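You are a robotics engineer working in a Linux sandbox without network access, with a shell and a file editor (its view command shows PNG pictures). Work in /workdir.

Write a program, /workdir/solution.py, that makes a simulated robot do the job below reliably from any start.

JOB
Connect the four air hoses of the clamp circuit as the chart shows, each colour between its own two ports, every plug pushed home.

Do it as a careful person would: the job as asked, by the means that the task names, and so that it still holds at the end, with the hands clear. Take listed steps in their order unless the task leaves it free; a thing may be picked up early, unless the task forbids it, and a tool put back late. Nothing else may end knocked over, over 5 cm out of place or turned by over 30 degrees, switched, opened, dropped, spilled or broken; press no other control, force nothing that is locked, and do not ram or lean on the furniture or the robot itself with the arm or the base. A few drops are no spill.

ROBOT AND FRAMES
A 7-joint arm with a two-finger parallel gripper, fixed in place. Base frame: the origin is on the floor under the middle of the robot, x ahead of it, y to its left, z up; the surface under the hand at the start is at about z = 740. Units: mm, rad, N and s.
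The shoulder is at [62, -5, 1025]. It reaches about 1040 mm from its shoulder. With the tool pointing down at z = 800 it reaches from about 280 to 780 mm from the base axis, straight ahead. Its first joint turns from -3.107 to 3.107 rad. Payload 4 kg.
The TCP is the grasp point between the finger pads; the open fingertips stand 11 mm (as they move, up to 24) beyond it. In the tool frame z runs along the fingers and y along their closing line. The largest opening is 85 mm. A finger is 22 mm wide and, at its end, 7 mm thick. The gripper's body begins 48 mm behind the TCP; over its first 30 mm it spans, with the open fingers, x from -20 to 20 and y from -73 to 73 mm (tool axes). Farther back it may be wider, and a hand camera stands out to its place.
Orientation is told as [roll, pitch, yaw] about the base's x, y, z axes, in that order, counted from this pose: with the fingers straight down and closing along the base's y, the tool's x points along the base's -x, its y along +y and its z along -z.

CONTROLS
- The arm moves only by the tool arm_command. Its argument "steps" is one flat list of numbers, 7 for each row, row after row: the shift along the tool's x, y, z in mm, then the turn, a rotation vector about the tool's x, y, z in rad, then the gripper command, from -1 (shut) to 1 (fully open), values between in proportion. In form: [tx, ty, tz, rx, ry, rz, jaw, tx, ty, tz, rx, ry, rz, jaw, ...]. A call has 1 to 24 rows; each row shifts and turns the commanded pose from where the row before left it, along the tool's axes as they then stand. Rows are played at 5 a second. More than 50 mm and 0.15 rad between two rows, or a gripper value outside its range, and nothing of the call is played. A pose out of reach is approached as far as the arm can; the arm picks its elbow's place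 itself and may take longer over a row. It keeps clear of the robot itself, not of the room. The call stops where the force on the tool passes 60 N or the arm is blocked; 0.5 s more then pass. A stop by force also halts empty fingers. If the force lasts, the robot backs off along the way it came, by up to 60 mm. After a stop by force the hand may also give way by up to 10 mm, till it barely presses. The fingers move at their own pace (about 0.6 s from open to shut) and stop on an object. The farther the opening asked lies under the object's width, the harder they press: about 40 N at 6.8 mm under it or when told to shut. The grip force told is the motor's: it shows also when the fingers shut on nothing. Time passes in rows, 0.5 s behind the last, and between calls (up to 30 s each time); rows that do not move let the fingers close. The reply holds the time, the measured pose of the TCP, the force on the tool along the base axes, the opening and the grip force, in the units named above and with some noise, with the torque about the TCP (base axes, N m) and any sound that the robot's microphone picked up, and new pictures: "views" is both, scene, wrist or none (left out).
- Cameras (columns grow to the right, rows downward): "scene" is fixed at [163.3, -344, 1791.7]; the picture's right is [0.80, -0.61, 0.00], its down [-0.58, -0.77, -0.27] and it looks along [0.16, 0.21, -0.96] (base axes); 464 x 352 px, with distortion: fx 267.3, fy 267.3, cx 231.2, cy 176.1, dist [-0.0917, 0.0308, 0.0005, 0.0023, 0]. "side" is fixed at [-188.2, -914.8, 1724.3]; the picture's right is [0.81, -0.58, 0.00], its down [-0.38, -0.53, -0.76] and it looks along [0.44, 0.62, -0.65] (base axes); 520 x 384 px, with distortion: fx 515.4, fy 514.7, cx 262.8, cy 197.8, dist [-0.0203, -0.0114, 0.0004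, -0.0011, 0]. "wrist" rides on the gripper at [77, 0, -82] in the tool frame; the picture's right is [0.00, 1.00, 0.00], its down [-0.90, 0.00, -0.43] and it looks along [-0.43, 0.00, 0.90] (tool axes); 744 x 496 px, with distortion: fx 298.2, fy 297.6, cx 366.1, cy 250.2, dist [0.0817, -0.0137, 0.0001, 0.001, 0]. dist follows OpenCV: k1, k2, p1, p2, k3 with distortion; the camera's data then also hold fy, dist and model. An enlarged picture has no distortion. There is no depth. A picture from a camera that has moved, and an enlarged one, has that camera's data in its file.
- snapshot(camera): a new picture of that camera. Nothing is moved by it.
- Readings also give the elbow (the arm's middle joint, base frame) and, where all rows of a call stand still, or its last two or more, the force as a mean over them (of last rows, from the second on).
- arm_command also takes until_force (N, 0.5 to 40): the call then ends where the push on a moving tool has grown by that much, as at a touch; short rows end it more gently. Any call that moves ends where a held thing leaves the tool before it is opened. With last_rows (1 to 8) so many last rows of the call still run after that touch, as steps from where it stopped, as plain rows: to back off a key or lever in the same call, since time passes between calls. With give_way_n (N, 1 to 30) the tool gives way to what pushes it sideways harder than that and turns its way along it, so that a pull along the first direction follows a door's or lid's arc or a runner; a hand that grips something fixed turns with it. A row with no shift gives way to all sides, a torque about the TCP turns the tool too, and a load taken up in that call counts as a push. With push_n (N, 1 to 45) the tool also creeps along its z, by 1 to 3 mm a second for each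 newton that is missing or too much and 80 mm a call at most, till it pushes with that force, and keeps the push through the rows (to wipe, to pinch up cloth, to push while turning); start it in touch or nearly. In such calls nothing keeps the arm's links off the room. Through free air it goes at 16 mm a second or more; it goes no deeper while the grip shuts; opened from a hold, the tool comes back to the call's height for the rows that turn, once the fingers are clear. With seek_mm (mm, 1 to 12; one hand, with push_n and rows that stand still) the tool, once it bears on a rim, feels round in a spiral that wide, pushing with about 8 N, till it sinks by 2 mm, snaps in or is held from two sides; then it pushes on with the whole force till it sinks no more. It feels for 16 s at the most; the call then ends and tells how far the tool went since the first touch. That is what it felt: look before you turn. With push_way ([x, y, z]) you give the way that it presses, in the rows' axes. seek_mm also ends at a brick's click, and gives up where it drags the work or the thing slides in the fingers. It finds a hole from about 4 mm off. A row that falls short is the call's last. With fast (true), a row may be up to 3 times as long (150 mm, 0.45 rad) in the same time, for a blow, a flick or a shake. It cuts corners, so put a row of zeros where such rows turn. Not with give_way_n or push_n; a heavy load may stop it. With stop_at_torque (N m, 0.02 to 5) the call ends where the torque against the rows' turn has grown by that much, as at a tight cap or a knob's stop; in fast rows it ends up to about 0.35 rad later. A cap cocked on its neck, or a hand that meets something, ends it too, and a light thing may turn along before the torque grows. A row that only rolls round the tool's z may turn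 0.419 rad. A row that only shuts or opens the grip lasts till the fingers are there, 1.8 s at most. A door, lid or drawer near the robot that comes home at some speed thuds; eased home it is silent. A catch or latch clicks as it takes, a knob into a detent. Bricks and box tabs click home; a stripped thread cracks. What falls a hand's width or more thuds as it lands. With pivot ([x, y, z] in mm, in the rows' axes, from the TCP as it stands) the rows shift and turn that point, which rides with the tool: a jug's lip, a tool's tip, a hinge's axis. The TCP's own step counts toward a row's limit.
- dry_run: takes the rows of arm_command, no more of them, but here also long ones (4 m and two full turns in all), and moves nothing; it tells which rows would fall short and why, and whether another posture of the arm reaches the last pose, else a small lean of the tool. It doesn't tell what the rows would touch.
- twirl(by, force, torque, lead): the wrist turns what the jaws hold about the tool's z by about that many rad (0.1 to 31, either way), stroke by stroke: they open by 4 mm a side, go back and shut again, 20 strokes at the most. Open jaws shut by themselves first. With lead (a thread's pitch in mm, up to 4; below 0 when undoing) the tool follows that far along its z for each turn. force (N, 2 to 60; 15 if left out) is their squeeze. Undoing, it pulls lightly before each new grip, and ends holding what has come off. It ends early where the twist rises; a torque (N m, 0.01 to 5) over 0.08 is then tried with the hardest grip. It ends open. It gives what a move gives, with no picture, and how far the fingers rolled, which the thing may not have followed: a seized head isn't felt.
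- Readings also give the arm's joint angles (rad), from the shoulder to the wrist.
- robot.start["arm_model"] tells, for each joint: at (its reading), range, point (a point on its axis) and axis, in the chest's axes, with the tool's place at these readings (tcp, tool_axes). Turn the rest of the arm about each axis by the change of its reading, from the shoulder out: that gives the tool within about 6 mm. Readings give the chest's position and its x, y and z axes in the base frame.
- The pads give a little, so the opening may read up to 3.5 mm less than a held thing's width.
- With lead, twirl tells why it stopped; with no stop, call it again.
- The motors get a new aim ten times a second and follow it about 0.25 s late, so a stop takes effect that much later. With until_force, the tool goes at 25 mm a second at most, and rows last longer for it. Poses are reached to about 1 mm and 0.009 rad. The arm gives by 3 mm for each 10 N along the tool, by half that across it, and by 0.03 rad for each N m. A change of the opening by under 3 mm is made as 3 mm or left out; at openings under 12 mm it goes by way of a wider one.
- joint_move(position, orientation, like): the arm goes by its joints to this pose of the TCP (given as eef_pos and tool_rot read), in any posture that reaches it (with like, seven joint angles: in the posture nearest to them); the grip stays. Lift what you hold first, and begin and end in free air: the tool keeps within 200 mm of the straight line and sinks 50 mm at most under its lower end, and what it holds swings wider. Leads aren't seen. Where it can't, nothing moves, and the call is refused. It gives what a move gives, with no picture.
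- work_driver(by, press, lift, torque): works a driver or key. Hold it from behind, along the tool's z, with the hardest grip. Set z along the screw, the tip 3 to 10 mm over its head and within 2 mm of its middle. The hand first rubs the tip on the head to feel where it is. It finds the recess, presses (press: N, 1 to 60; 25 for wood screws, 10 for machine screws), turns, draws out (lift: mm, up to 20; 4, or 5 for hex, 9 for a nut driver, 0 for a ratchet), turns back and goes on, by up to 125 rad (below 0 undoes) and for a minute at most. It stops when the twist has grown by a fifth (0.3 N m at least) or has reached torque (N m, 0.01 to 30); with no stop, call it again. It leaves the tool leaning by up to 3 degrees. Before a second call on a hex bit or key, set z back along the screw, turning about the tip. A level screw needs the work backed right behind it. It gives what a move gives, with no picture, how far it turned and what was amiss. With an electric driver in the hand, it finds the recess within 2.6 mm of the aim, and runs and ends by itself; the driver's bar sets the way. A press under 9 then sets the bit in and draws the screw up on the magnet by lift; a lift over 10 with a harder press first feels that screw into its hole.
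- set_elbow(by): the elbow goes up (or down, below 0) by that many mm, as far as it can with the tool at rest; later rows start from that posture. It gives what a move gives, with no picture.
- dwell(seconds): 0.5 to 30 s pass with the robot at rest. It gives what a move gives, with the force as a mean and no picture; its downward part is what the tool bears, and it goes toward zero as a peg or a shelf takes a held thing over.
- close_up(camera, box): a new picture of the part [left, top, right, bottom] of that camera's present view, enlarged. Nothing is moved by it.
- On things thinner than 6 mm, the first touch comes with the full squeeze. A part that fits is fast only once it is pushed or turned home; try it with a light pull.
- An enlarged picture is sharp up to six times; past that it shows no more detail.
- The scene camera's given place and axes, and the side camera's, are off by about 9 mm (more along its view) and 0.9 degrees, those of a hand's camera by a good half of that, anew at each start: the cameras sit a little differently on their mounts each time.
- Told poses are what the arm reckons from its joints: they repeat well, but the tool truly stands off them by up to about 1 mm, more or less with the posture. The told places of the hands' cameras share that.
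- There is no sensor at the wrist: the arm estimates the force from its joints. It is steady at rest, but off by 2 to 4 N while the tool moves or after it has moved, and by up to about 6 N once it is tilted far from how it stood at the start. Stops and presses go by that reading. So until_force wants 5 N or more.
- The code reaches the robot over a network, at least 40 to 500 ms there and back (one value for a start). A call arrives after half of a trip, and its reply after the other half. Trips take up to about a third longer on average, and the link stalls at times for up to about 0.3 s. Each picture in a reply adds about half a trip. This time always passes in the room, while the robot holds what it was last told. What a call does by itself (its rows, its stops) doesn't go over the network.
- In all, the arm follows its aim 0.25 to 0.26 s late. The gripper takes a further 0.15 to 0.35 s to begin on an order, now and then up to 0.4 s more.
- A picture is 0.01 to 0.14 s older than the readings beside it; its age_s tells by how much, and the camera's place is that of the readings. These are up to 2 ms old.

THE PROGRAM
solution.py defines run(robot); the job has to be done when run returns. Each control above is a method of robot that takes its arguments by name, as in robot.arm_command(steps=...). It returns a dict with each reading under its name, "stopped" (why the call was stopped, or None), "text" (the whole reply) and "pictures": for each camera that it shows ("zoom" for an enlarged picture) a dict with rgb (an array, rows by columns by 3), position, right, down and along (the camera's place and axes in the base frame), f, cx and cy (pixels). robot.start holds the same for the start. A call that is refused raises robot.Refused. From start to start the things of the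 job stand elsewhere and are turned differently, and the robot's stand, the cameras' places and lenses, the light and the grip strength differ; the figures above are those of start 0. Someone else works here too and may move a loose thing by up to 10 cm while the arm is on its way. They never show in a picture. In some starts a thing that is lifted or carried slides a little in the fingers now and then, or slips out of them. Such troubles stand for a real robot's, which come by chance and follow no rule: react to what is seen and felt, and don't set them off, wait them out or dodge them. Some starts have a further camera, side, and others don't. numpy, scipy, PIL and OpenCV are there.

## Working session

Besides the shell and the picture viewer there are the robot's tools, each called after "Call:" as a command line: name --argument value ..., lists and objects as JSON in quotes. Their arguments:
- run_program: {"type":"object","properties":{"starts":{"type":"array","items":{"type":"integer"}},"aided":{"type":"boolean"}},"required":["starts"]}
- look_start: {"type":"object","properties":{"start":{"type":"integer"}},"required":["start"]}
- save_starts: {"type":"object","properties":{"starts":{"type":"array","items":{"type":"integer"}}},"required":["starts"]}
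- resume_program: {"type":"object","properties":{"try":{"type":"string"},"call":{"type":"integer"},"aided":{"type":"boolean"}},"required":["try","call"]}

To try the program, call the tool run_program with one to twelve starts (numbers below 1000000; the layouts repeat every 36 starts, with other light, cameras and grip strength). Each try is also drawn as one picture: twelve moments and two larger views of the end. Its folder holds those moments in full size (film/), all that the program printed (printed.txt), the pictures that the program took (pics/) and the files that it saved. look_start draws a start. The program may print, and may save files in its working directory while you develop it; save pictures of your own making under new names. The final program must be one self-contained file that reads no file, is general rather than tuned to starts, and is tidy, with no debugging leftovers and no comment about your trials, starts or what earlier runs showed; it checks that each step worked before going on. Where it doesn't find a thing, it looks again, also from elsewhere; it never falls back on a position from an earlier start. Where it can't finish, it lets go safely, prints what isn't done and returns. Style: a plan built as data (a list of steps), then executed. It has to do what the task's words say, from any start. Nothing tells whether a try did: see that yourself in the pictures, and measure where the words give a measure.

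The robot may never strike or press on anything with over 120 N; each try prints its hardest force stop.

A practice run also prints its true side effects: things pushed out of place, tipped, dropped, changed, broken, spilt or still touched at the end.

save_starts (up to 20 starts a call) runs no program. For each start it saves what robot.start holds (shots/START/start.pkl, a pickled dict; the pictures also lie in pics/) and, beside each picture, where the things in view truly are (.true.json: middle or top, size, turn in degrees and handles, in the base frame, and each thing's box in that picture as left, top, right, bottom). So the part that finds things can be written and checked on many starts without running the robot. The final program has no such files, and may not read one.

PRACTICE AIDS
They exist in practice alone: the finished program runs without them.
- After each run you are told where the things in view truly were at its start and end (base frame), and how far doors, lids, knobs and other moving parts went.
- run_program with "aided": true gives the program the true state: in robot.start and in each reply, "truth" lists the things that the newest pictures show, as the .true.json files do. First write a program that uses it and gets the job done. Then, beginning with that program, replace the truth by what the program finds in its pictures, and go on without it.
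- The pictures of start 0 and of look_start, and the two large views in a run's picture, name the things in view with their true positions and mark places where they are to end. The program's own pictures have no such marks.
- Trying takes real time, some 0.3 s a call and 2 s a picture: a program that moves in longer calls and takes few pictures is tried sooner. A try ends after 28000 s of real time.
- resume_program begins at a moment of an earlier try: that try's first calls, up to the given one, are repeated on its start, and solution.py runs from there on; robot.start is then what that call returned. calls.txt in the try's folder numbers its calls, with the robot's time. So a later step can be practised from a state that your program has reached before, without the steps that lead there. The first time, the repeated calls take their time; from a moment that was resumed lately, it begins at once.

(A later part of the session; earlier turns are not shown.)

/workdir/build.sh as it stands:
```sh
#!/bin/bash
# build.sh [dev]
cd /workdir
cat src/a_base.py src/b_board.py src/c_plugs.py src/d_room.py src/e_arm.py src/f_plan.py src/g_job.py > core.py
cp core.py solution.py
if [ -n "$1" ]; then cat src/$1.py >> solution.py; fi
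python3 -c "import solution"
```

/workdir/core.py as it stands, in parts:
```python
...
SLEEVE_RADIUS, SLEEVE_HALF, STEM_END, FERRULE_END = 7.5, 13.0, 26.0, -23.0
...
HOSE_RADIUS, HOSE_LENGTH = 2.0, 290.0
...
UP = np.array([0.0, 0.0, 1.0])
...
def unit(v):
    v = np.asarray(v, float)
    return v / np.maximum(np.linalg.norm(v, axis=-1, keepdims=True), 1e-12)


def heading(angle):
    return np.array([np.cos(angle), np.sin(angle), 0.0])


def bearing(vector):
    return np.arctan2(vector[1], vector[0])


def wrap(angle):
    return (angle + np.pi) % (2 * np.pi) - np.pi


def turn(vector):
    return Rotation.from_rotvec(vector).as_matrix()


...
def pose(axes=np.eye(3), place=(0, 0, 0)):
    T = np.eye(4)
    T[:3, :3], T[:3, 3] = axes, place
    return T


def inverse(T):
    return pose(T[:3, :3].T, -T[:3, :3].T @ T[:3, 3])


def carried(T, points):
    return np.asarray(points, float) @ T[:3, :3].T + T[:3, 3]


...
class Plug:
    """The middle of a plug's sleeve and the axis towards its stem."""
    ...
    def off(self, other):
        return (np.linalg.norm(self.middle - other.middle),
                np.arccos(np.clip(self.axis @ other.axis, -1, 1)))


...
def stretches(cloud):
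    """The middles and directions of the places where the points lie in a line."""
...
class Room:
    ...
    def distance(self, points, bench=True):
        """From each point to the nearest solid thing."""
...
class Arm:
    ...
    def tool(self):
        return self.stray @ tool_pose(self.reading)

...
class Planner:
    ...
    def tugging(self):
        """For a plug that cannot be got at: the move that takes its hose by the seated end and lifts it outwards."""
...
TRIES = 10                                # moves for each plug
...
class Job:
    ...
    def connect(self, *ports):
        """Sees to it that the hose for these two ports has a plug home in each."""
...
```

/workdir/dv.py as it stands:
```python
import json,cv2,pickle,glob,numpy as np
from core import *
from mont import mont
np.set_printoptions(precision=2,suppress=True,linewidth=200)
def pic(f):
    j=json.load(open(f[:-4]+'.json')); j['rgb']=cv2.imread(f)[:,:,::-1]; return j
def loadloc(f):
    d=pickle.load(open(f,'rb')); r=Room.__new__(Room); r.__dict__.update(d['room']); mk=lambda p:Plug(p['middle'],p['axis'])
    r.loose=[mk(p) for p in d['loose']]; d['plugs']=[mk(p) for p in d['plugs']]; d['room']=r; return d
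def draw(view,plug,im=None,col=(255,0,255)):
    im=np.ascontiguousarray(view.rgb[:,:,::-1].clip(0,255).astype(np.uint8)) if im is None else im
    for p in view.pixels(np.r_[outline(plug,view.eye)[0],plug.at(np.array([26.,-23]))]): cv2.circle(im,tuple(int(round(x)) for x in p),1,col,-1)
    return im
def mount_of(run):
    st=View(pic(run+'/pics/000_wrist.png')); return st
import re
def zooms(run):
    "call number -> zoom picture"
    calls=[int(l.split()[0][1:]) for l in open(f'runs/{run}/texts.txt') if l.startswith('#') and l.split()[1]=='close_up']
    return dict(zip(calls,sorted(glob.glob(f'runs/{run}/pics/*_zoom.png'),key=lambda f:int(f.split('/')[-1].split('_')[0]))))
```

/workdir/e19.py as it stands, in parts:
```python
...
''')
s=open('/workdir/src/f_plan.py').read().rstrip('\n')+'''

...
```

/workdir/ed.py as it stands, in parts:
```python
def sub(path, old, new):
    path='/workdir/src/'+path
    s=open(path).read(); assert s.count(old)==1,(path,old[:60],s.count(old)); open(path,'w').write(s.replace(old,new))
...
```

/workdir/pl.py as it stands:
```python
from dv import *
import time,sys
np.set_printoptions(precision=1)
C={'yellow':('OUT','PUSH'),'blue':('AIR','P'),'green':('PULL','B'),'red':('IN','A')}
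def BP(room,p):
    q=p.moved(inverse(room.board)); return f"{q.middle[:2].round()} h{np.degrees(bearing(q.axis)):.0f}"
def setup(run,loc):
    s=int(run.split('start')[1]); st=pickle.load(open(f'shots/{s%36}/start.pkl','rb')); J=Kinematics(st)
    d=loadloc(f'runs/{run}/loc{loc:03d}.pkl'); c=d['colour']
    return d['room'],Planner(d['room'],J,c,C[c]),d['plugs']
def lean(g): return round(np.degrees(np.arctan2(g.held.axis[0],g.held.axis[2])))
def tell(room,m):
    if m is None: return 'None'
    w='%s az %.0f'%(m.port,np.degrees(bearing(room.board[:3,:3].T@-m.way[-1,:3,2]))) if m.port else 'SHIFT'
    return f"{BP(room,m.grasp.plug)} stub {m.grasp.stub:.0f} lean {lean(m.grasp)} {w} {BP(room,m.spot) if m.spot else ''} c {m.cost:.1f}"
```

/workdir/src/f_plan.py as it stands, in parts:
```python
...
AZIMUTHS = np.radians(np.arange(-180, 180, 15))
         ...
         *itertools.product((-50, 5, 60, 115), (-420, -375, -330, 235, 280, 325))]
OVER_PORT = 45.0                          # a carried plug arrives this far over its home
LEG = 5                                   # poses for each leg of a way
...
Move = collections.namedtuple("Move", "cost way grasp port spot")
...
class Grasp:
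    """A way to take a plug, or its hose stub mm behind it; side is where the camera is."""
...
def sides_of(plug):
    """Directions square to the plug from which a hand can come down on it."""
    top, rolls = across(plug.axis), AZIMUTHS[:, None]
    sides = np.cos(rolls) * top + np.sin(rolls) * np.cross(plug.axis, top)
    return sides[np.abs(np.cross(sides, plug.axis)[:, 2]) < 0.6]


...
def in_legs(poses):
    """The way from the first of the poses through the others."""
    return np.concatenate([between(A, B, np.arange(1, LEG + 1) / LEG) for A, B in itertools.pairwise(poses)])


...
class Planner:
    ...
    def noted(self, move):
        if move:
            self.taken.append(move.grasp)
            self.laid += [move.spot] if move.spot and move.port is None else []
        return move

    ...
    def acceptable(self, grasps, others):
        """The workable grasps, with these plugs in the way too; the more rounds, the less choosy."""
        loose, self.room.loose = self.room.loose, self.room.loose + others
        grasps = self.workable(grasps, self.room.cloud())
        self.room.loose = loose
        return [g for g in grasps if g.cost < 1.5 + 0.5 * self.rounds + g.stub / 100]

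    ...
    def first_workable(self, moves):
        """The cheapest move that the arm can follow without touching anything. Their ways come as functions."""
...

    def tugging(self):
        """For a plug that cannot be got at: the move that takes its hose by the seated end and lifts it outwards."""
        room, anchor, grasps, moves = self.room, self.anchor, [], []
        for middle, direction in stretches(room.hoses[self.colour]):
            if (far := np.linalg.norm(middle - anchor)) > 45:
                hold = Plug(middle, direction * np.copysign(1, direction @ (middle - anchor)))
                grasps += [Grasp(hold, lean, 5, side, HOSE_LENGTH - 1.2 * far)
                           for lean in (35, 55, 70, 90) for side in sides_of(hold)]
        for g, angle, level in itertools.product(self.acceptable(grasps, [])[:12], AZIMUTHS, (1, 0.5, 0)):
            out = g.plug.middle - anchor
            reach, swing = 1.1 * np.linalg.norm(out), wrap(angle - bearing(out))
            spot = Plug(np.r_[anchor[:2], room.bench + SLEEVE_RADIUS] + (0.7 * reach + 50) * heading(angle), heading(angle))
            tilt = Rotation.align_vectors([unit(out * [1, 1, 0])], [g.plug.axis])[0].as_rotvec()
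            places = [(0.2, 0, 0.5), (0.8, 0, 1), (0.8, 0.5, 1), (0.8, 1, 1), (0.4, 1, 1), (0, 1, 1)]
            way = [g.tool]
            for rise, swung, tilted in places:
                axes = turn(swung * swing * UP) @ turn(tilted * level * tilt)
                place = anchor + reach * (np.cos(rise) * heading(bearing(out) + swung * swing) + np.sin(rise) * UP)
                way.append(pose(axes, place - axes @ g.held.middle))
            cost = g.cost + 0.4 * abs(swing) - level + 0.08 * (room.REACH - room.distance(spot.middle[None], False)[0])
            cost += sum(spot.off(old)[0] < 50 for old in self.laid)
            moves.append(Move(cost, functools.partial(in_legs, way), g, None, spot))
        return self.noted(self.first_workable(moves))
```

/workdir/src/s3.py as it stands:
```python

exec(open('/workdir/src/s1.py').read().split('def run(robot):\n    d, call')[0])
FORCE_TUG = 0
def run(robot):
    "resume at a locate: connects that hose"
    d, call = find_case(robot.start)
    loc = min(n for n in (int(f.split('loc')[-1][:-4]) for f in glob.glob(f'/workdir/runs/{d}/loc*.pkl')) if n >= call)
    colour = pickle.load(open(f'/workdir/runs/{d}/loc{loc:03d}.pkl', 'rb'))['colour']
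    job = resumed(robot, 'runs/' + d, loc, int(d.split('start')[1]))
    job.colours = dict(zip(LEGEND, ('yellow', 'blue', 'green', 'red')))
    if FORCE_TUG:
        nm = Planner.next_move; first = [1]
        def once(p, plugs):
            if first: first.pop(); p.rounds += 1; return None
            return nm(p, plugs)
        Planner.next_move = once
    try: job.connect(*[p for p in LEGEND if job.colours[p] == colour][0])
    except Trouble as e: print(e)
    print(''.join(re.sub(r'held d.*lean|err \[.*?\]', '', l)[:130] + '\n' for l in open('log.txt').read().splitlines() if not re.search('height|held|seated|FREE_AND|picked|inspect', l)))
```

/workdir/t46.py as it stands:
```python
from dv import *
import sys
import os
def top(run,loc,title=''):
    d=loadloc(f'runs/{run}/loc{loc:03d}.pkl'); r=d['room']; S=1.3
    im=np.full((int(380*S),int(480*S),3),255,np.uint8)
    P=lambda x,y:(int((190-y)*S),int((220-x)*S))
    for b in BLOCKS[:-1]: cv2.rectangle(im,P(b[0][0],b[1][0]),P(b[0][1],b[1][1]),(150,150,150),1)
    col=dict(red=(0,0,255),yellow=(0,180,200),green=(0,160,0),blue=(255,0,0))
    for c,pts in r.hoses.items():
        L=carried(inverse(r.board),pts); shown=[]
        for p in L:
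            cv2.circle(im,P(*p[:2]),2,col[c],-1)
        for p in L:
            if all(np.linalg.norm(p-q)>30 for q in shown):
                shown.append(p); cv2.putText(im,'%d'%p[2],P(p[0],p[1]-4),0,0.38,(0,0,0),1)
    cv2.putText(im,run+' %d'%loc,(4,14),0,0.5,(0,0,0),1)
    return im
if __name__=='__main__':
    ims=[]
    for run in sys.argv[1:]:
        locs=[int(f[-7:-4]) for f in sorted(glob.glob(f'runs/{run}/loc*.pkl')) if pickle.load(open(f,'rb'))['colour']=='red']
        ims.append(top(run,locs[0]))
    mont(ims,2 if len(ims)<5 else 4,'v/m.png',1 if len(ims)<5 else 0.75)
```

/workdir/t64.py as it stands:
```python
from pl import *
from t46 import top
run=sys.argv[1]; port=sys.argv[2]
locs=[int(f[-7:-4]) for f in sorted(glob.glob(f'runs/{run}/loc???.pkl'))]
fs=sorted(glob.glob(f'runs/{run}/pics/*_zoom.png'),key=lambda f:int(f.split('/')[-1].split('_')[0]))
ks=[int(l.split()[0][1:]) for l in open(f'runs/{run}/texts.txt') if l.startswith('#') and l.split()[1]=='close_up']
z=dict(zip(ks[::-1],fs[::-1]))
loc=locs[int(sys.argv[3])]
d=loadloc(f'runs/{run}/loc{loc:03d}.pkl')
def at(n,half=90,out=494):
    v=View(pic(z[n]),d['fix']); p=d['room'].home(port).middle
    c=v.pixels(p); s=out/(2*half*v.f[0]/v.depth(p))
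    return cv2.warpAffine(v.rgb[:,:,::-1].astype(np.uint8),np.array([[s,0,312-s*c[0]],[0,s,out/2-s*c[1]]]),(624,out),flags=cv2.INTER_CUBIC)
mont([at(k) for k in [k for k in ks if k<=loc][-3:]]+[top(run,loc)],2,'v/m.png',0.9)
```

Call:
resume_program --try "040_start39" --call 291 --aided true

```text
start 39: the program ran to its end; ended at 1042 s after 137 calls; force stops 0; side effects: none; picture: runs/049_start39/film.png
truly, at the start (base frame, mm): blue air hose middle [542.0, -474.0, 743.0]; blue hose plug middle [537.0, -367.0, 747.0], turned 75.0 degrees; blue hose plug middle [615.0, -396.0, 747.0], turned 67.0 degrees; red air hose middle [333.0, 203.0, 743.0]; red hose plug middle [257.0, 128.0, 747.0], turned 75.0 degrees; red hose plug middle [335.0, 97.0, 747.0], turned 69.0 degrees; yellow air hose middle [230.0, -445.0, 743.0]; yellow hose plug middle [252.0, -340.0, 747.0], turned -7.0 degrees; yellow hose plug middle [321.0, -388.0, 747.0], turned -13.0 degrees; green air hose middle [538.0, 249.0, 743.0]; green hose plug middle [496.0, 151.0, 747.0], turned 80.0 degrees; green hose plug middle [580.0, 151.0, 747.0], turned 110.0 degrees
truly, at the end (base frame, mm): blue air hose middle [393.0, -40.0, 818.0]; blue hose plug middle [388.0, -100.0, 810.0], turned -41.0 degrees; blue hose plug middle [400.0, 20.0, 810.0], turned 60.0 degrees; red air hose middle [333.0, 203.0, 743.0]; red hose plug middle [257.0, 128.0, 747.0], turned 75.0 degrees; red hose plug middle [335.0, 97.0, 747.0], turned 61.0 degrees; yellow air hose middle [422.0, -278.0, 864.0]; yellow hose plug middle [472.0, -200.0, 810.0], turned -29.0 degrees; yellow hose plug middle [388.0, -265.0, 810.0], turned -119.0 degrees; green air hose middle [508.0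, -112.0, 787.0]; green hose plug middle [537.0, -232.0, 747.0], turned -167.0 degrees; green hose plug middle [452.0, -126.0, 810.0], turned -135.0 degrees
green hose: it lies where it cannot be taken
green hose: it lies where it cannot be taken
green hose: it lies where it cannot be taken
green hose: it lies where it cannot be taken
green hose: it lies where it cannot be taken
green hose: it lies where it cannot be taken
green hose: it lies where it cannot be taken
green hose: it lies where it cannot be taken
green hose: it lies where it cannot be taken
green hose: it lies where it cannot be taken
the green hose is not connected
#7 775s locate green ['[ 149.  -131.1    7.5] h-78 t0  tilt 90'] others 0
  no move
  TUG
#13 785s locate green [] others 0
  no move
   #13 TROUBLE in advance it lies where it cannot be taken
#20 801s locate green ['[ 149.2 -131.3    7.5] h-77 t0  tilt 90'] others 0
  no move
  TUG
#26 812s locate green [] others 0
  no move
   #26 TROUBLE in advance it lies where it cannot be taken
#33 828s locate green ['[ 149.2 -131.3    7.5] h-78 t0  tilt 90'] others 0
  no move
  TUG
#39 839s locate green [] others 0
  no move
   #39 TROUBLE in advance it lies where it cannot be taken
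#48 860s locate green ['[ 149.1 -131.2    7.5] h-78 t0  tilt 90'] others 0
  no move
  TUG
#54 870s locate green [] others 0
  no move
   #54 TROUBLE in advance it lies where it cannot be taken
#61 886s locate green ['[ 149.1 -131.3    7.5] h-78 t0  tilt 90'] others 0
  no move
  TUG
#67 896s locate green [] others 0
  no move
   #67 TROUBLE in advance it lies where it cannot be taken
#74 912s locate green ['[ 149.  -131.3    7.5] h-77 t0  tilt 90'] others 0
  no move
  TUG
#80 923s locate green [] others 0
  no move
   #80 TROUBLE in advance it lies where it cannot be taken
#89 943s locate green ['[ 149.1 -131.1    7.5] h-77 t0  tilt 90'] others 0
  no move
  TUG
#95 953s locate green [] others 0
  no move
   #95 TROUBLE in advance it lies where it cannot be taken
#102 970s locate green ['[ 149.  -131.4    7.5] h-78 t0  tilt 90'] others 0
  no move
  TUG
#108 980s locate green [] others 0
  no move
   #108 TROUBLE in advance it lies where it cannot be taken
#115 996s locate green ['[ 149.1 -131.3    7.5] h-78 t0  tilt 90'] others 0
  no move
  TUG
#121 1007s locate green [] others 0
  no move
   #121 TROUBLE in advance it lies where it cannot be taken
#130 1027s locate green ['[ 149.1 -131.3    7.5] h-77 t0  tilt 90'] others 0
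  no move
  TUG
#136 1038s locate green [] others 0
  no move
   #136 TROUBLE in advance it lies where it cannot be taken
```

```bash
cd /workdir && cat > t65.py <<'E'
from pl import *
for run,loc in (('049_start39',13),('049_start39',26)):
    room,p,_=setup(run,loc); p.rounds=1; I=inverse(room.board)
    print([(carried(I,m).round().astype(int).tolist(),(I[:3,:3]@d).round(1).tolist()) for m,d in stretches(room.hoses['green'])])
    acc=p.acceptable; fw=p.first_workable
    def a(gs,o):
        r=acc(gs,o); print(len(gs),len(r),[(carried(I,g.plug.middle).round(),lean(g),g.cost.round(1)) for g in r[:12:2]]); return r
    p.acceptable=a
    m=p.tugging(); print(tell(room,m))
E
python3 t65.py; python3 t64.py 049_start39 B 1
```

```text
[([66, -23, 108], [0.1, 0.3, 1.0]), ([78, -10, 108], [0.7, 0.6, -0.5]), ([87, -3, 102], [0.7, 0.5, -0.4]), ([97, 4, 97], [0.8, 0.5, -0.4]), ([109, 12, 91], [0.7, 0.6, -0.4]), ([118, 20, 86], [0.6, 0.6, -0.6]), ([124, 26, 77], [0.5, 0.5, -0.8]), ([130, 32, 65], [0.3, 0.3, -0.9]), ([134, 16, 13], [-0.0, -0.8, -0.7]), ([134, 33, 39], [0.1, -0.2, -1.0]), ([138, -68, 6], [0.1, -1.0, 0.0]), ([137, -50, 6], [-0.1, 1.0, -0.0]), ([134, 26, 23], [0.0, 0.6, 0.8]), ([142, -98, 7], [-0.2, 1.0, -0.1]), ([140, -82, 6], [-0.1, 1.0, -0.0])]
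672 397 [(array([134.,  33.,  39.]), 35, np.float64(1.9)), (array([130.,  32.,  65.]), 35, np.float64(2.0)), (array([134.,  33.,  39.]), 35, np.float64(2.1)), (array([130.,  32.,  65.]), 35, np.float64(2.1)), (array([130.,  32.,  65.]), 35, np.float64(2.2)), (array([124.,  26.,  77.]), 35, np.float64(2.2))]
None
[([72, -16, 111], [0.7, 0.7, -0.3]), ([81, -8, 106], [0.7, 0.6, -0.5]), ([94, 2, 99], [0.8, 0.5, -0.4]), ([106, 10, 94], [0.7, 0.6, -0.4]), ([115, 17, 88], [0.7, 0.6, -0.5]), ([124, 26, 79], [0.4, 0.5, -0.8]), ([129, 31, 68], [0.3, 0.3, -0.9]), ([134, 9, 5], [0.0, -0.4, -0.9]), ([134, 18, 15], [-0.0, -0.8, -0.6]), ([134, 32, 37], [-0.0, 0.3, 1.0]), ([133, 34, 51], [-0.1, -0.0, 1.0]), ([138, -69, 6], [0.1, -1.0, 0.0]), ([137, -55, 6], [-0.1, 1.0, 0.0]), ([136, -42, 6], [-0.1, 1.0, 0.0]), ([142, -100, 7], [0.2, -1.0, -0.1]), ([140, -83, 6], [-0.1, 1.0, -0.0])]
792 419 [(array([134.,  32.,  37.]), 35, np.float64(2.0)), (array([133.,  34.,  51.]), 35, np.float64(2.0)), (array([133.,  34.,  51.]), 35, np.float64(2.0)), (array([134.,  32.,  37.]), 35, np.float64(2.1)), (array([133.,  34.,  51.]), 35, np.float64(2.1)), (array([133.,  34.,  51.]), 35, np.float64(2.1))]
None
```

View /workdir/v/m.png

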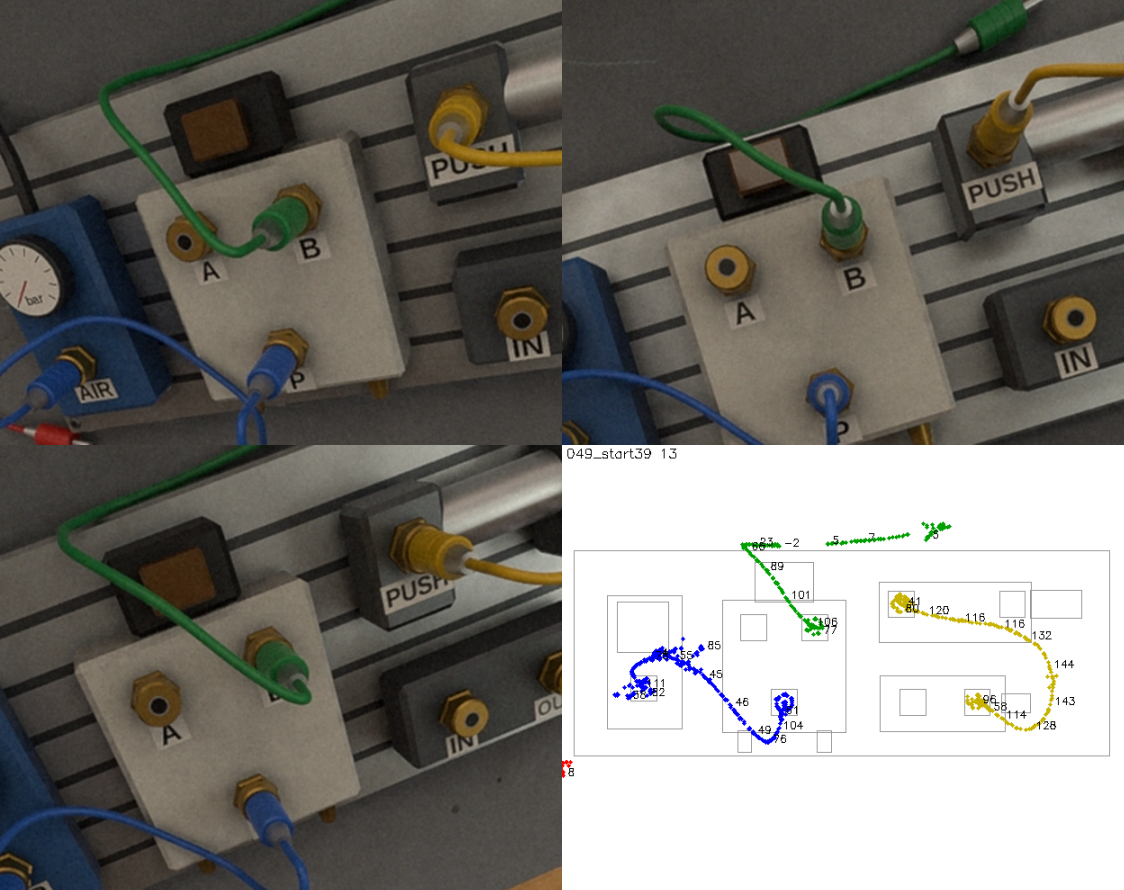

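```bash
cd /workdir && cat > e20.py <<'E'
from ed import *
s=open('/workdir/src/f_plan.py').read(); s=s[:s.index('    def tugging(self):')]+'''    def tug_way(self, grasp, swing, level):
        """Tool poses that lift the held hose, level it by this share, swing it round its seated end and lower it."""
        out, way = grasp.plug.middle - self.anchor, [grasp.tool]
        tilt = level * Rotation.align_vectors([unit(out * [1, 1, 0])], [grasp.plug.axis])[0].as_rotvec()
        for rise, tilted, swung in TUG:
            axes = turn(swung * swing * UP) @ turn(tilted * tilt) @ grasp.tool[:3, :3]
            spoke = np.cos(rise) * heading(bearing(out) + swung * swing) + np.sin(rise) * UP
            way.append(pose(axes, self.anchor + 1.1 * np.linalg.norm(out) * spoke - axes @ grasp.held.middle))
        return in_legs(way)

    def tugging(self):
        """For a plug that cannot be got at: the cheapest move that drags it away by the far part of its hose."""
        room, anchor, grasps, moves = self.room, self.anchor, [], []
        for middle, direction in stretches(room.hoses[self.colour]):
            if 45 < (far := np.linalg.norm(middle - anchor)) < 140:
                hold = Plug(middle, direction * np.copysign(1, direction @ (middle - anchor)))
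                grasps += [Grasp(hold, lean, 5, side, HOSE_LENGTH - 1.2 * far)
                           for lean in (35, 55, 70, 90) for side in sides_of(hold)]
        for g, angle, level in itertools.product(self.acceptable(grasps, [])[:80:4], AZIMUTHS, (1, 0.5, 0)):
            out = g.plug.middle - anchor
            swing, far = wrap(angle - bearing(out)), 0.75 * np.linalg.norm(out) + 50
            spot = Plug(np.r_[anchor[:2], room.bench + SLEEVE_RADIUS] + far * heading(angle), heading(angle))
            cost = g.cost + 0.4 * abs(swing) - level - 0.08 * room.distance(spot.middle[None], False)[0]
            cost += sum(spot.off(old)[0] < 50 for old in self.laid)
            moves.append(Move(cost, functools.partial(self.tug_way, g, swing, level), g, None, spot))
        return self.noted(self.first_workable(moves))


'''
open('/workdir/src/f_plan.py','w').write(s)
sub('f_plan.py','''OVER_PORT = 45.0''','''# Stations of a tug at a hose: its rise from the seated end, and how far it is levelled and swung by then.
TUG = [(0.2, 0.5, 0), (0.8, 1, 0), (0.8, 1, 0.5), (0.8, 1, 1), (0.4, 1, 1), (0, 1, 1)]
OVER_PORT = 45.0''')
sub('s3.py',"    try: job.connect(","    global TRIES; TRIES = 5\n    try: job.connect(")
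E
python3 e20.py; ./build.sh s3; python3 t65.py | grep -v '^\['
```

```text
672 397 [(array([134.,  33.,  39.]), 35, np.float64(1.9)), (array([130.,  32.,  65.]), 35, np.float64(2.0)), (array([134.,  33.,  39.]), 35, np.float64(2.1)), (array([130.,  32.,  65.]), 35, np.float64(2.1)), (array([130.,  32.,  65.]), 35, np.float64(2.2)), (array([124.,  26.,  77.]), 35, np.float64(2.2))]
792 419 [(array([134.,  32.,  37.]), 35, np.float64(2.0)), (array([133.,  34.,  51.]), 35, np.float64(2.0)), (array([133.,  34.,  51.]), 35, np.float64(2.0)), (array([134.,  32.,  37.]), 35, np.float64(2.1)), (array([133.,  34.,  51.]), 35, np.float64(2.1)), (array([133.,  34.,  51.]), 35, np.float64(2.1))]
```

Call:
resume_program --try "040_start39" --call 291 --aided true

```text
start 39: the program ran to its end; ended at 1095 s after 131 calls; force stops 0; side effects: none; picture: runs/050_start39/film.png
truly, at the start (base frame, mm): blue air hose middle [542.0, -474.0, 743.0]; blue hose plug middle [537.0, -367.0, 747.0], turned 75.0 degrees; blue hose plug middle [615.0, -396.0, 747.0], turned 67.0 degrees; red air hose middle [333.0, 203.0, 743.0]; red hose plug middle [257.0, 128.0, 747.0], turned 75.0 degrees; red hose plug middle [335.0, 97.0, 747.0], turned 69.0 degrees; yellow air hose middle [230.0, -445.0, 743.0]; yellow hose plug middle [252.0, -340.0, 747.0], turned -7.0 degrees; yellow hose plug middle [321.0, -388.0, 747.0], turned -13.0 degrees; green air hose middle [538.0, 249.0, 743.0]; green hose plug middle [496.0, 151.0, 747.0], turned 80.0 degrees; green hose plug middle [580.0, 151.0, 747.0], turned 110.0 degrees
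truly, at the end (base frame, mm): blue air hose middle [393.0, -40.0, 818.0]; blue hose plug middle [388.0, -100.0, 810.0], turned -41.0 degrees; blue hose plug middle [400.0, 20.0, 810.0], turned 60.0 degrees; red air hose middle [333.0, 203.0, 743.0]; red hose plug middle [257.0, 128.0, 747.0], turned 75.0 degrees; red hose plug middle [335.0, 97.0, 747.0], turned 61.0 degrees; yellow air hose middle [422.0, -278.0, 864.0]; yellow hose plug middle [472.0, -200.0, 810.0], turned -29.0 degrees; yellow hose plug middle [388.0, -265.0, 810.0], turned -119.0 degrees; green air hose middle [516.0, -108.0, 798.0]; green hose plug middle [575.0, -198.0, 747.0], turned -118.0 degrees; green hose plug middle [452.0, -126.0, 810.0], turned -136.0 degrees
the green hose is not connected
#7 775s locate green ['[ 149.1 -131.4    7.5] h-77 t0  tilt 90'] others 0
  no move
  TUG
#13 786s locate green [] others 0
  plan SHIFT from [132.8  33.9  53.5] h29 t-80 stub 170 lean 35 cost 2.1 spot [172.2  36.4   7.5] h30 t0
#38 842s locate green ['[148.2 -19.3   7.5] h-75 t0  tilt 90'] others 0
  plan SHIFT from [130.5  57.   16.2] h-80 t-28 stub 79 lean 70 cost 2.1 spot [ 185.  -105.     7.5] h-60 t0
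#64 919s locate green ['[ 166.1 -107.8    7.5] h-83 t0  tilt 90'] others 0
  plan SHIFT from [ 166.1 -107.8    7.5] h-83 t0  lean 110 cost 0.4 spot [185.  -15.    7.5] h90 t0
#89 984s locate green ['[190.6 -12.2   7.5] h25 t0  tilt 90'] others 0
  plan SHIFT from [190.6 -12.2   7.5] h25 t0  lean 70 cost 0.5 spot [ 185.  -105.     7.5] h-90 t0
#114 1052s locate green ['[179.5 -92.3   7.5] h-25 t0  tilt 90'] others 0
  plan SHIFT from [179.5 -92.3   7.5] h-25 t0  lean 90 cost 0.2 spot [ 185.  -105.     7.5] h-90 t0
```

```bash
cd /workdir && ./build.sh dev
```

```text
(no output)
```

Call:
run_program --starts '[47,51,52,53,54,55,75,77,80,85]' --aided true

```text
start 47: the program ran to its end; ended at 1341 s after 540 calls; force stops 0; side effects: none; picture: runs/051_start47/film.png
truly, at the start (base frame, mm): blue air hose middle [600.0, -509.0, 743.0]; blue hose plug middle [613.0, -403.0, 747.0], turned 65.0 degrees; blue hose plug middle [686.0, -445.0, 747.0], turned 56.0 degrees; red air hose middle [400.0, 227.0, 743.0]; red hose plug middle [366.0, 126.0, 747.0], turned 102.0 degrees; red hose plug middle [450.0, 133.0, 747.0], turned 95.0 degrees; yellow air hose middle [353.0, -457.0, 743.0]; yellow hose plug middle [297.0, -366.0, 747.0], turned 99.0 degrees; yellow hose plug middle [380.0, -354.0, 747.0], turned 87.0 degrees; green air hose middle [582.0, 216.0, 743.0]; green hose plug middle [512.0, 135.0, 747.0], turned 63.0 degrees; green hose plug middle [593.0, 110.0, 747.0], turned 92.0 degrees
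truly, at the end (base frame, mm): blue air hose middle [413.0, -39.0, 836.0]; blue hose plug middle [450.0, 20.0, 810.0], turned 76.0 degrees; blue hose plug middle [438.0, -100.0, 810.0], turned 106.0 degrees; red air hose middle [425.0, -149.0, 846.0]; red hose plug middle [438.0, -210.0, 810.0], turned 74.0 degrees; red hose plug middle [502.0, -74.0, 810.0], turned 106.0 degrees; yellow air hose middle [501.0, -242.0, 853.0]; yellow hose plug middle [438.0, -265.0, 810.0], turned -90.0 degrees; yellow hose plug middle [522.0, -200.0, 810.0], turned 105.0 degrees; green air hose middle [518.0, -203.0, 827.0]; green hose plug middle [522.0, -295.0, 810.0], turned 120.0 degrees; green hose plug middle [502.0, -126.0, 810.0], turned 90.0 degrees
blue hose: it is not between the fingers as it should be
red hose: it is not between the fingers as it should be
All four hoses are connected.

start 51: the program ran to its end; ended at 1431 s after 560 calls; force stops 0; side effects: none; picture: runs/051_start51/film.png
truly, at the start (base frame, mm): blue air hose middle [216.0, -811.0, 743.0]; blue hose plug middle [207.0, -705.0, 747.0], turned 77.0 degrees; blue hose plug middle [286.0, -731.0, 747.0], turned 69.0 degrees; red air hose middle [605.0, -122.0, 743.0]; red hose plug middle [511.0, -172.0, 747.0], turned 58.0 degrees; red hose plug middle [577.0, -225.0, 747.0], turned 52.0 degrees; yellow air hose middle [10.0, -552.0, 743.0]; yellow hose plug middle [87.0, -478.0, 747.0], turned -2.0 degrees; yellow hose plug middle [116.0, -557.0, 747.0], turned 7.0 degrees; green air hose middle [715.0, -233.0, 743.0]; green hose plug middle [617.0, -275.0, 747.0], turned 37.0 degrees; green hose plug middle [678.0, -333.0, 747.0], turned 66.0 degrees
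truly, at the end (base frame, mm): blue air hose middle [423.0, -313.0, 823.0]; blue hose plug middle [474.0, -304.0, 810.0], turned 61.0 degrees; blue hose plug middle [381.0, -380.0, 810.0], turned -119.0 degrees; red air hose middle [354.0, -469.0, 856.0]; red hose plug middle [444.0, -407.0, 810.0], turned -45.0 degrees; red hose plug middle [303.0, -458.0, 810.0], turned 38.0 degrees; yellow air hose middle [296.0, -506.0, 847.0]; yellow hose plug middle [264.0, -497.0, 810.0], turned -120.0 degrees; yellow hose plug middle [369.0, -510.0, 810.0], turned 121.0 degrees; green air hose middle [371.0, -524.0, 837.0]; green hose plug middle [302.0, -578.0, 810.0], turned -180.0 degrees; green hose plug middle [408.0, -444.0, 810.0], turned -180.0 degrees
green hose: it is not between the fingers as it should be
All four hoses are connected.

start 52: the program ran to its end; ended at 1260 s after 457 calls; force stops 0; side effects: none; picture: runs/051_start52/film.png
truly, at the start (base frame, mm): blue air hose middle [570.0, -444.0, 743.0]; blue hose plug middle [482.0, -384.0, 747.0], turned 128.0 degrees; blue hose plug middle [553.0, -339.0, 747.0], turned 119.0 degrees; red air hose middle [280.0, 194.0, 743.0]; red hose plug middle [241.0, 94.0, 747.0], turned 99.0 degrees; red hose plug middle [325.0, 97.0, 747.0], turned 92.0 degrees; yellow air hose middle [271.0, -441.0, 743.0]; yellow hose plug middle [255.0, -335.0, 747.0], turned 76.0 degrees; yellow hose plug middle [336.0, -357.0, 747.0], turned 63.0 degrees; green air hose middle [557.0, 310.0, 743.0]; green hose plug middle [488.0, 229.0, 747.0], turned 63.0 degrees; green hose plug middle [568.0, 204.0, 747.0], turned 92.0 degrees
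truly, at the end (base frame, mm): blue air hose middle [403.0, 10.0, 824.0]; blue hose plug middle [400.0, 70.0, 810.0], turned 75.0 degrees; blue hose plug middle [388.0, -50.0, 810.0], turned 60.0 degrees; red air hose middle [411.0, -89.0, 824.0]; red hose plug middle [388.0, -160.0, 810.0], turned 76.0 degrees; red hose plug middle [452.0, -24.0, 810.0], turned 90.0 degrees; yellow air hose middle [428.0, -223.0, 823.0]; yellow hose plug middle [388.0, -215.0, 810.0], turned -121.0 degrees; yellow hose plug middle [472.0, -150.0, 810.0], turned 150.0 degrees; green air hose middle [460.0, -147.0, 831.0]; green hose plug middle [472.0, -245.0, 810.0], turned -179.0 degrees; green hose plug middle [452.0, -76.0, 810.0], turned 76.0 degrees
All four hoses are connected.

start 53: the program ran to its end; ended at 1246 s after 469 calls; force stops 0; side effects: none; picture: runs/051_start53/film.png
truly, at the start (base frame, mm): blue air hose middle [628.0, -386.0, 743.0]; blue hose plug middle [546.0, -318.0, 747.0], turned 122.0 degrees; blue hose plug middle [621.0, -280.0, 747.0], turned 114.0 degrees; red air hose middle [315.0, 364.0, 743.0]; red hose plug middle [317.0, 257.0, 747.0], turned 121.0 degrees; red hose plug middle [394.0, 291.0, 747.0], turned 115.0 degrees; yellow air hose middle [457.0, -420.0, 743.0]; yellow hose plug middle [376.0, -351.0, 747.0], turned 117.0 degrees; yellow hose plug middle [451.0, -313.0, 747.0], turned 105.0 degrees; green air hose middle [548.0, 408.0, 743.0]; green hose plug middle [546.0, 302.0, 747.0], turned 103.0 degrees; green hose plug middle [624.0, 334.0, 747.0], turned 132.0 degrees
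truly, at the end (base frame, mm): blue air hose middle [408.0, 99.0, 833.0]; blue hose plug middle [450.0, 170.0, 810.0], turned 0.0 degrees; blue hose plug middle [438.0, 50.0, 810.0], turned 120.0 degrees; red air hose middle [494.0, 2.0, 835.0]; red hose plug middle [438.0, -60.0, 810.0], turned 105.0 degrees; red hose plug middle [502.0, 76.0, 810.0], turned 104.0 degrees; yellow air hose middle [468.0, -51.0, 837.0]; yellow hose plug middle [438.0, -115.0, 810.0], turned -89.0 degrees; yellow hose plug middle [522.0, -50.0, 810.0], turned 29.0 degrees; green air hose middle [527.0, -55.0, 815.0]; green hose plug middle [522.0, -145.0, 810.0], turned -149.0 degrees; green hose plug middle [502.0, 24.0, 810.0], turned 165.0 degrees
All four hoses are connected.

start 54: the program ran to its end; ended at 1305 s after 498 calls; force stops 0; side effects: none; picture: runs/051_start54/film.png
truly, at the start (base frame, mm): blue air hose middle [572.0, -509.0, 745.0]; blue hose plug middle [566.0, -402.0, 747.0], turned 167.0 degrees; blue hose plug middle [645.0, -432.0, 747.0], turned 145.0 degrees; red air hose middle [434.0, 328.0, 743.0]; red hose plug middle [396.0, 228.0, 747.0], turned 99.0 degrees; red hose plug middle [480.0, 231.0, 747.0], turned 93.0 degrees; yellow air hose middle [515.0, -458.0, 743.0]; yellow hose plug middle [425.0, -400.0, 747.0], turned 125.0 degrees; yellow hose plug middle [495.0, -353.0, 747.0], turned 108.0 degrees; green air hose middle [601.0, 300.0, 743.0]; green hose plug middle [571.0, 198.0, 747.0], turned 87.0 degrees; green hose plug middle [654.0, 208.0, 747.0], turned 116.0 degrees
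truly, at the end (base frame, mm): blue air hose middle [453.0, 24.0, 903.0]; blue hose plug middle [438.0, -50.0, 810.0], turned -120.0 degrees; blue hose plug middle [450.0, 70.0, 810.0], turned 104.0 degrees; red air hose middle [494.0, -113.0, 888.0]; red hose plug middle [502.0, -24.0, 810.0], turned -90.0 degrees; red hose plug middle [438.0, -160.0, 810.0], turned 104.0 degrees; yellow air hose middle [466.0, -151.0, 835.0]; yellow hose plug middle [522.0, -150.0, 810.0], turned -164.0 degrees; yellow hose plug middle [438.0, -215.0, 810.0], turned 91.0 degrees; green air hose middle [518.0, -145.0, 825.0]; green hose plug middle [522.0, -245.0, 810.0], turned -179.0 degrees; green hose plug middle [502.0, -76.0, 810.0], turned 106.0 degrees
All four hoses are connected.

start 55: the program ran to its end; ended at 1157 s after 489 calls; force stops 0; side effects: none; picture: runs/051_start55/film.png
truly, at the start (base frame, mm): blue air hose middle [658.0, -534.0, 743.0]; blue hose plug middle [620.0, -434.0, 747.0], turned 93.0 degrees; blue hose plug middle [704.0, -438.0, 747.0], turned 84.0 degrees; red air hose middle [447.0, 210.0, 743.0]; red hose plug middle [385.0, 125.0, 747.0], turned 82.0 degrees; red hose plug middle [466.0, 104.0, 747.0], turned 126.0 degrees; yellow air hose middle [482.0, -527.0, 743.0]; yellow hose plug middle [463.0, -422.0, 747.0], turned 78.0 degrees; yellow hose plug middle [545.0, -441.0, 747.0], turned 65.0 degrees; green air hose middle [535.0, 269.0, 743.0]; green hose plug middle [493.0, 171.0, 747.0], turned 74.0 degrees; green hose plug middle [577.0, 171.0, 747.0], turned 110.0 degrees
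truly, at the end (base frame, mm): blue air hose middle [448.0, -41.0, 825.0]; blue hose plug middle [450.0, 20.0, 810.0], turned 105.0 degrees; blue hose plug middle [438.0, -100.0, 810.0], turned 106.0 degrees; red air hose middle [490.0, -160.0, 846.0]; red hose plug middle [502.0, -74.0, 810.0], turned -91.0 degrees; red hose plug middle [438.0, -210.0, 811.0], turned -180.0 degrees; yellow air hose middle [476.0, -248.0, 814.0]; yellow hose plug middle [438.0, -265.0, 810.0], turned -150.0 degrees; yellow hose plug middle [522.0, -200.0, 810.0], turned 15.0 degrees; green air hose middle [505.0, -204.0, 843.0]; green hose plug middle [502.0, -126.0, 811.0], turned -29.0 degrees; green hose plug middle [522.0, -295.0, 810.0], turned 136.0 degrees
green hose: it is not between the fingers as it should be
All four hoses are connected.

start 75: the program ran to its end; ended at 1090 s after 446 calls; force stops 0; side effects: none; picture: runs/051_start75/film.png
truly, at the start (base frame, mm): blue air hose middle [542.0, -474.0, 743.0]; blue hose plug middle [537.0, -367.0, 747.0], turned 75.0 degrees; blue hose plug middle [615.0, -396.0, 747.0], turned 67.0 degrees; red air hose middle [333.0, 203.0, 743.0]; red hose plug middle [257.0, 128.0, 747.0], turned 75.0 degrees; red hose plug middle [335.0, 97.0, 747.0], turned 69.0 degrees; yellow air hose middle [230.0, -445.0, 743.0]; yellow hose plug middle [252.0, -340.0, 747.0], turned -7.0 degrees; yellow hose plug middle [321.0, -388.0, 747.0], turned -13.0 degrees; green air hose middle [538.0, 249.0, 743.0]; green hose plug middle [496.0, 151.0, 747.0], turned 80.0 degrees; green hose plug middle [580.0, 151.0, 747.0], turned 110.0 degrees
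truly, at the end (base frame, mm): blue air hose middle [404.0, -39.0, 816.0]; blue hose plug middle [387.0, -100.0, 810.0], turned -75.0 degrees; blue hose plug middle [400.0, 20.0, 810.0], turned 60.0 degrees; red air hose middle [438.0, -151.0, 825.0]; red hose plug middle [388.0, -210.0, 810.0], turned 75.0 degrees; red hose plug middle [452.0, -74.0, 810.0], turned 105.0 degrees; yellow air hose middle [444.0, -250.0, 822.0]; yellow hose plug middle [472.0, -200.0, 811.0], turned -164.0 degrees; yellow hose plug middle [388.0, -265.0, 810.0], turned -119.0 degrees; green air hose middle [460.0, -198.0, 831.0]; green hose plug middle [472.0, -295.0, 810.0], turned -179.0 degrees; green hose plug middle [452.0, -126.0, 810.0], turned 75.0 degrees
All four hoses are connected.

start 77: the program ran to its end; ended at 1548 s after 594 calls; force stops 0; side effects: none; picture: runs/051_start77/film.png
truly, at the start (base frame, mm): blue air hose middle [594.0, -403.0, 743.0]; blue hose plug middle [565.0, -300.0, 747.0], turned 87.0 degrees; blue hose plug middle [649.0, -312.0, 747.0], turned 79.0 degrees; red air hose middle [425.0, 431.0, 743.0]; red hose plug middle [385.0, 332.0, 747.0], turned 99.0 degrees; red hose plug middle [469.0, 334.0, 747.0], turned 92.0 degrees; yellow air hose middle [307.0, -359.0, 743.0]; yellow hose plug middle [325.0, -253.0, 747.0], turned 58.0 degrees; yellow hose plug middle [395.0, -299.0, 747.0], turned 46.0 degrees; green air hose middle [630.0, 402.0, 743.0]; green hose plug middle [580.0, 307.0, 747.0], turned 76.0 degrees; green hose plug middle [664.0, 301.0, 747.0], turned 105.0 degrees
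truly, at the end (base frame, mm): blue air hose middle [481.0, 110.0, 847.0]; blue hose plug middle [450.0, 170.0, 810.0], turned -15.0 degrees; blue hose plug middle [438.0, 50.0, 810.0], turned -119.0 degrees; red air hose middle [496.0, -16.0, 885.0]; red hose plug middle [502.0, 76.0, 810.0], turned -151.0 degrees; red hose plug middle [438.0, -60.0, 810.0], turned 104.0 degrees; yellow air hose middle [477.0, -55.0, 821.0]; yellow hose plug middle [522.0, -50.0, 810.0], turned 167.0 degrees; yellow hose plug middle [438.0, -115.0, 810.0], turned -104.0 degrees; green air hose middle [525.0, -51.0, 823.0]; green hose plug middle [522.0, -145.0, 810.0], turned -179.0 degrees; green hose plug middle [502.0, 24.0, 810.0], turned 135.0 degrees
All four hoses are connected.

start 80: the program ran to its end; ended at 1860 s after 686 calls; force stops 0; side effects: none; picture: runs/051_start80/film.png
truly, at the start (base frame, mm): blue air hose middle [243.0, -774.0, 743.0]; blue hose plug middle [238.0, -667.0, 747.0], turned 75.0 degrees; blue hose plug middle [316.0, -696.0, 747.0], turned 66.0 degrees; red air hose middle [617.0, -177.0, 743.0]; red hose plug middle [511.0, -185.0, 747.0], turned 35.0 degrees; red hose plug middle [550.0, -259.0, 747.0], turned 29.0 degrees; yellow air hose middle [50.0, -692.0, 743.0]; yellow hose plug middle [86.0, -591.0, 747.0], turned 49.0 degrees; yellow hose plug middle [148.0, -648.0, 747.0], turned 36.0 degrees; green air hose middle [735.0, -188.0, 743.0]; green hose plug middle [629.0, -200.0, 747.0], turned -141.0 degrees; green hose plug middle [670.0, -273.0, 747.0], turned 45.0 degrees
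truly, at the end (base frame, mm): blue air hose middle [428.0, -377.0, 852.0]; blue hose plug middle [474.0, -304.0, 810.0], turned -164.0 degrees; blue hose plug middle [381.0, -380.0, 810.0], turned 154.0 degrees; red air hose middle [371.0, -398.0, 835.0]; red hose plug middle [303.0, -458.0, 810.0], turned 122.0 degrees; red hose plug middle [445.0, -407.0, 810.0], turned 109.0 degrees; yellow air hose middle [287.0, -538.0, 822.0]; yellow hose plug middle [264.0, -497.0, 810.0], turned -150.0 degrees; yellow hose plug middle [369.0, -511.0, 810.0], turned 145.0 degrees; green air hose middle [315.0, -505.0, 871.0]; green hose plug middle [302.0, -577.0, 810.0], turned 58.0 degrees; green hose plug middle [407.0, -444.0, 810.0], turned 45.0 degrees
red hose: it caught on something
All four hoses are connected.

start 85: the program ran to its end; ended at 1183 s after 485 calls; force stops 0; side effects: none; picture: runs/051_start85/film.png
truly, at the start (base frame, mm): blue air hose middle [588.0, -306.0, 743.0]; blue hose plug middle [590.0, -199.0, 747.0], turned 71.0 degrees; blue hose plug middle [666.0, -234.0, 747.0], turned 62.0 degrees; red air hose middle [346.0, 362.0, 743.0]; red hose plug middle [325.0, 258.0, 747.0], turned 109.0 degrees; red hose plug middle [407.0, 275.0, 747.0], turned 102.0 degrees; yellow air hose middle [330.0, -399.0, 743.0]; yellow hose plug middle [324.0, -293.0, 747.0], turned 71.0 degrees; yellow hose plug middle [403.0, -321.0, 747.0], turned 58.0 degrees; green air hose middle [626.0, 394.0, 743.0]; green hose plug middle [554.0, 315.0, 747.0], turned 61.0 degrees; green hose plug middle [634.0, 288.0, 747.0], turned 91.0 degrees
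truly, at the end (base frame, mm): blue air hose middle [350.0, 103.0, 843.0]; blue hose plug middle [400.0, 170.0, 810.0], turned -30.0 degrees; blue hose plug middle [388.0, 50.0, 810.0], turned 105.0 degrees; red air hose middle [443.0, -28.0, 845.0]; red hose plug middle [452.0, 76.0, 810.0], turned 42.0 degrees; red hose plug middle [388.0, -60.0, 810.0], turned 30.0 degrees; yellow air hose middle [432.0, -61.0, 818.0]; yellow hose plug middle [472.0, -50.0, 810.0], turned -166.0 degrees; yellow hose plug middle [388.0, -115.0, 810.0], turned -104.0 degrees; green air hose middle [456.0, -71.0, 838.0]; green hose plug middle [452.0, 24.0, 810.0], turned -75.0 degrees; green hose plug middle [472.0, -145.0, 810.0], turned -134.0 degrees
All four hoses are connected.
```

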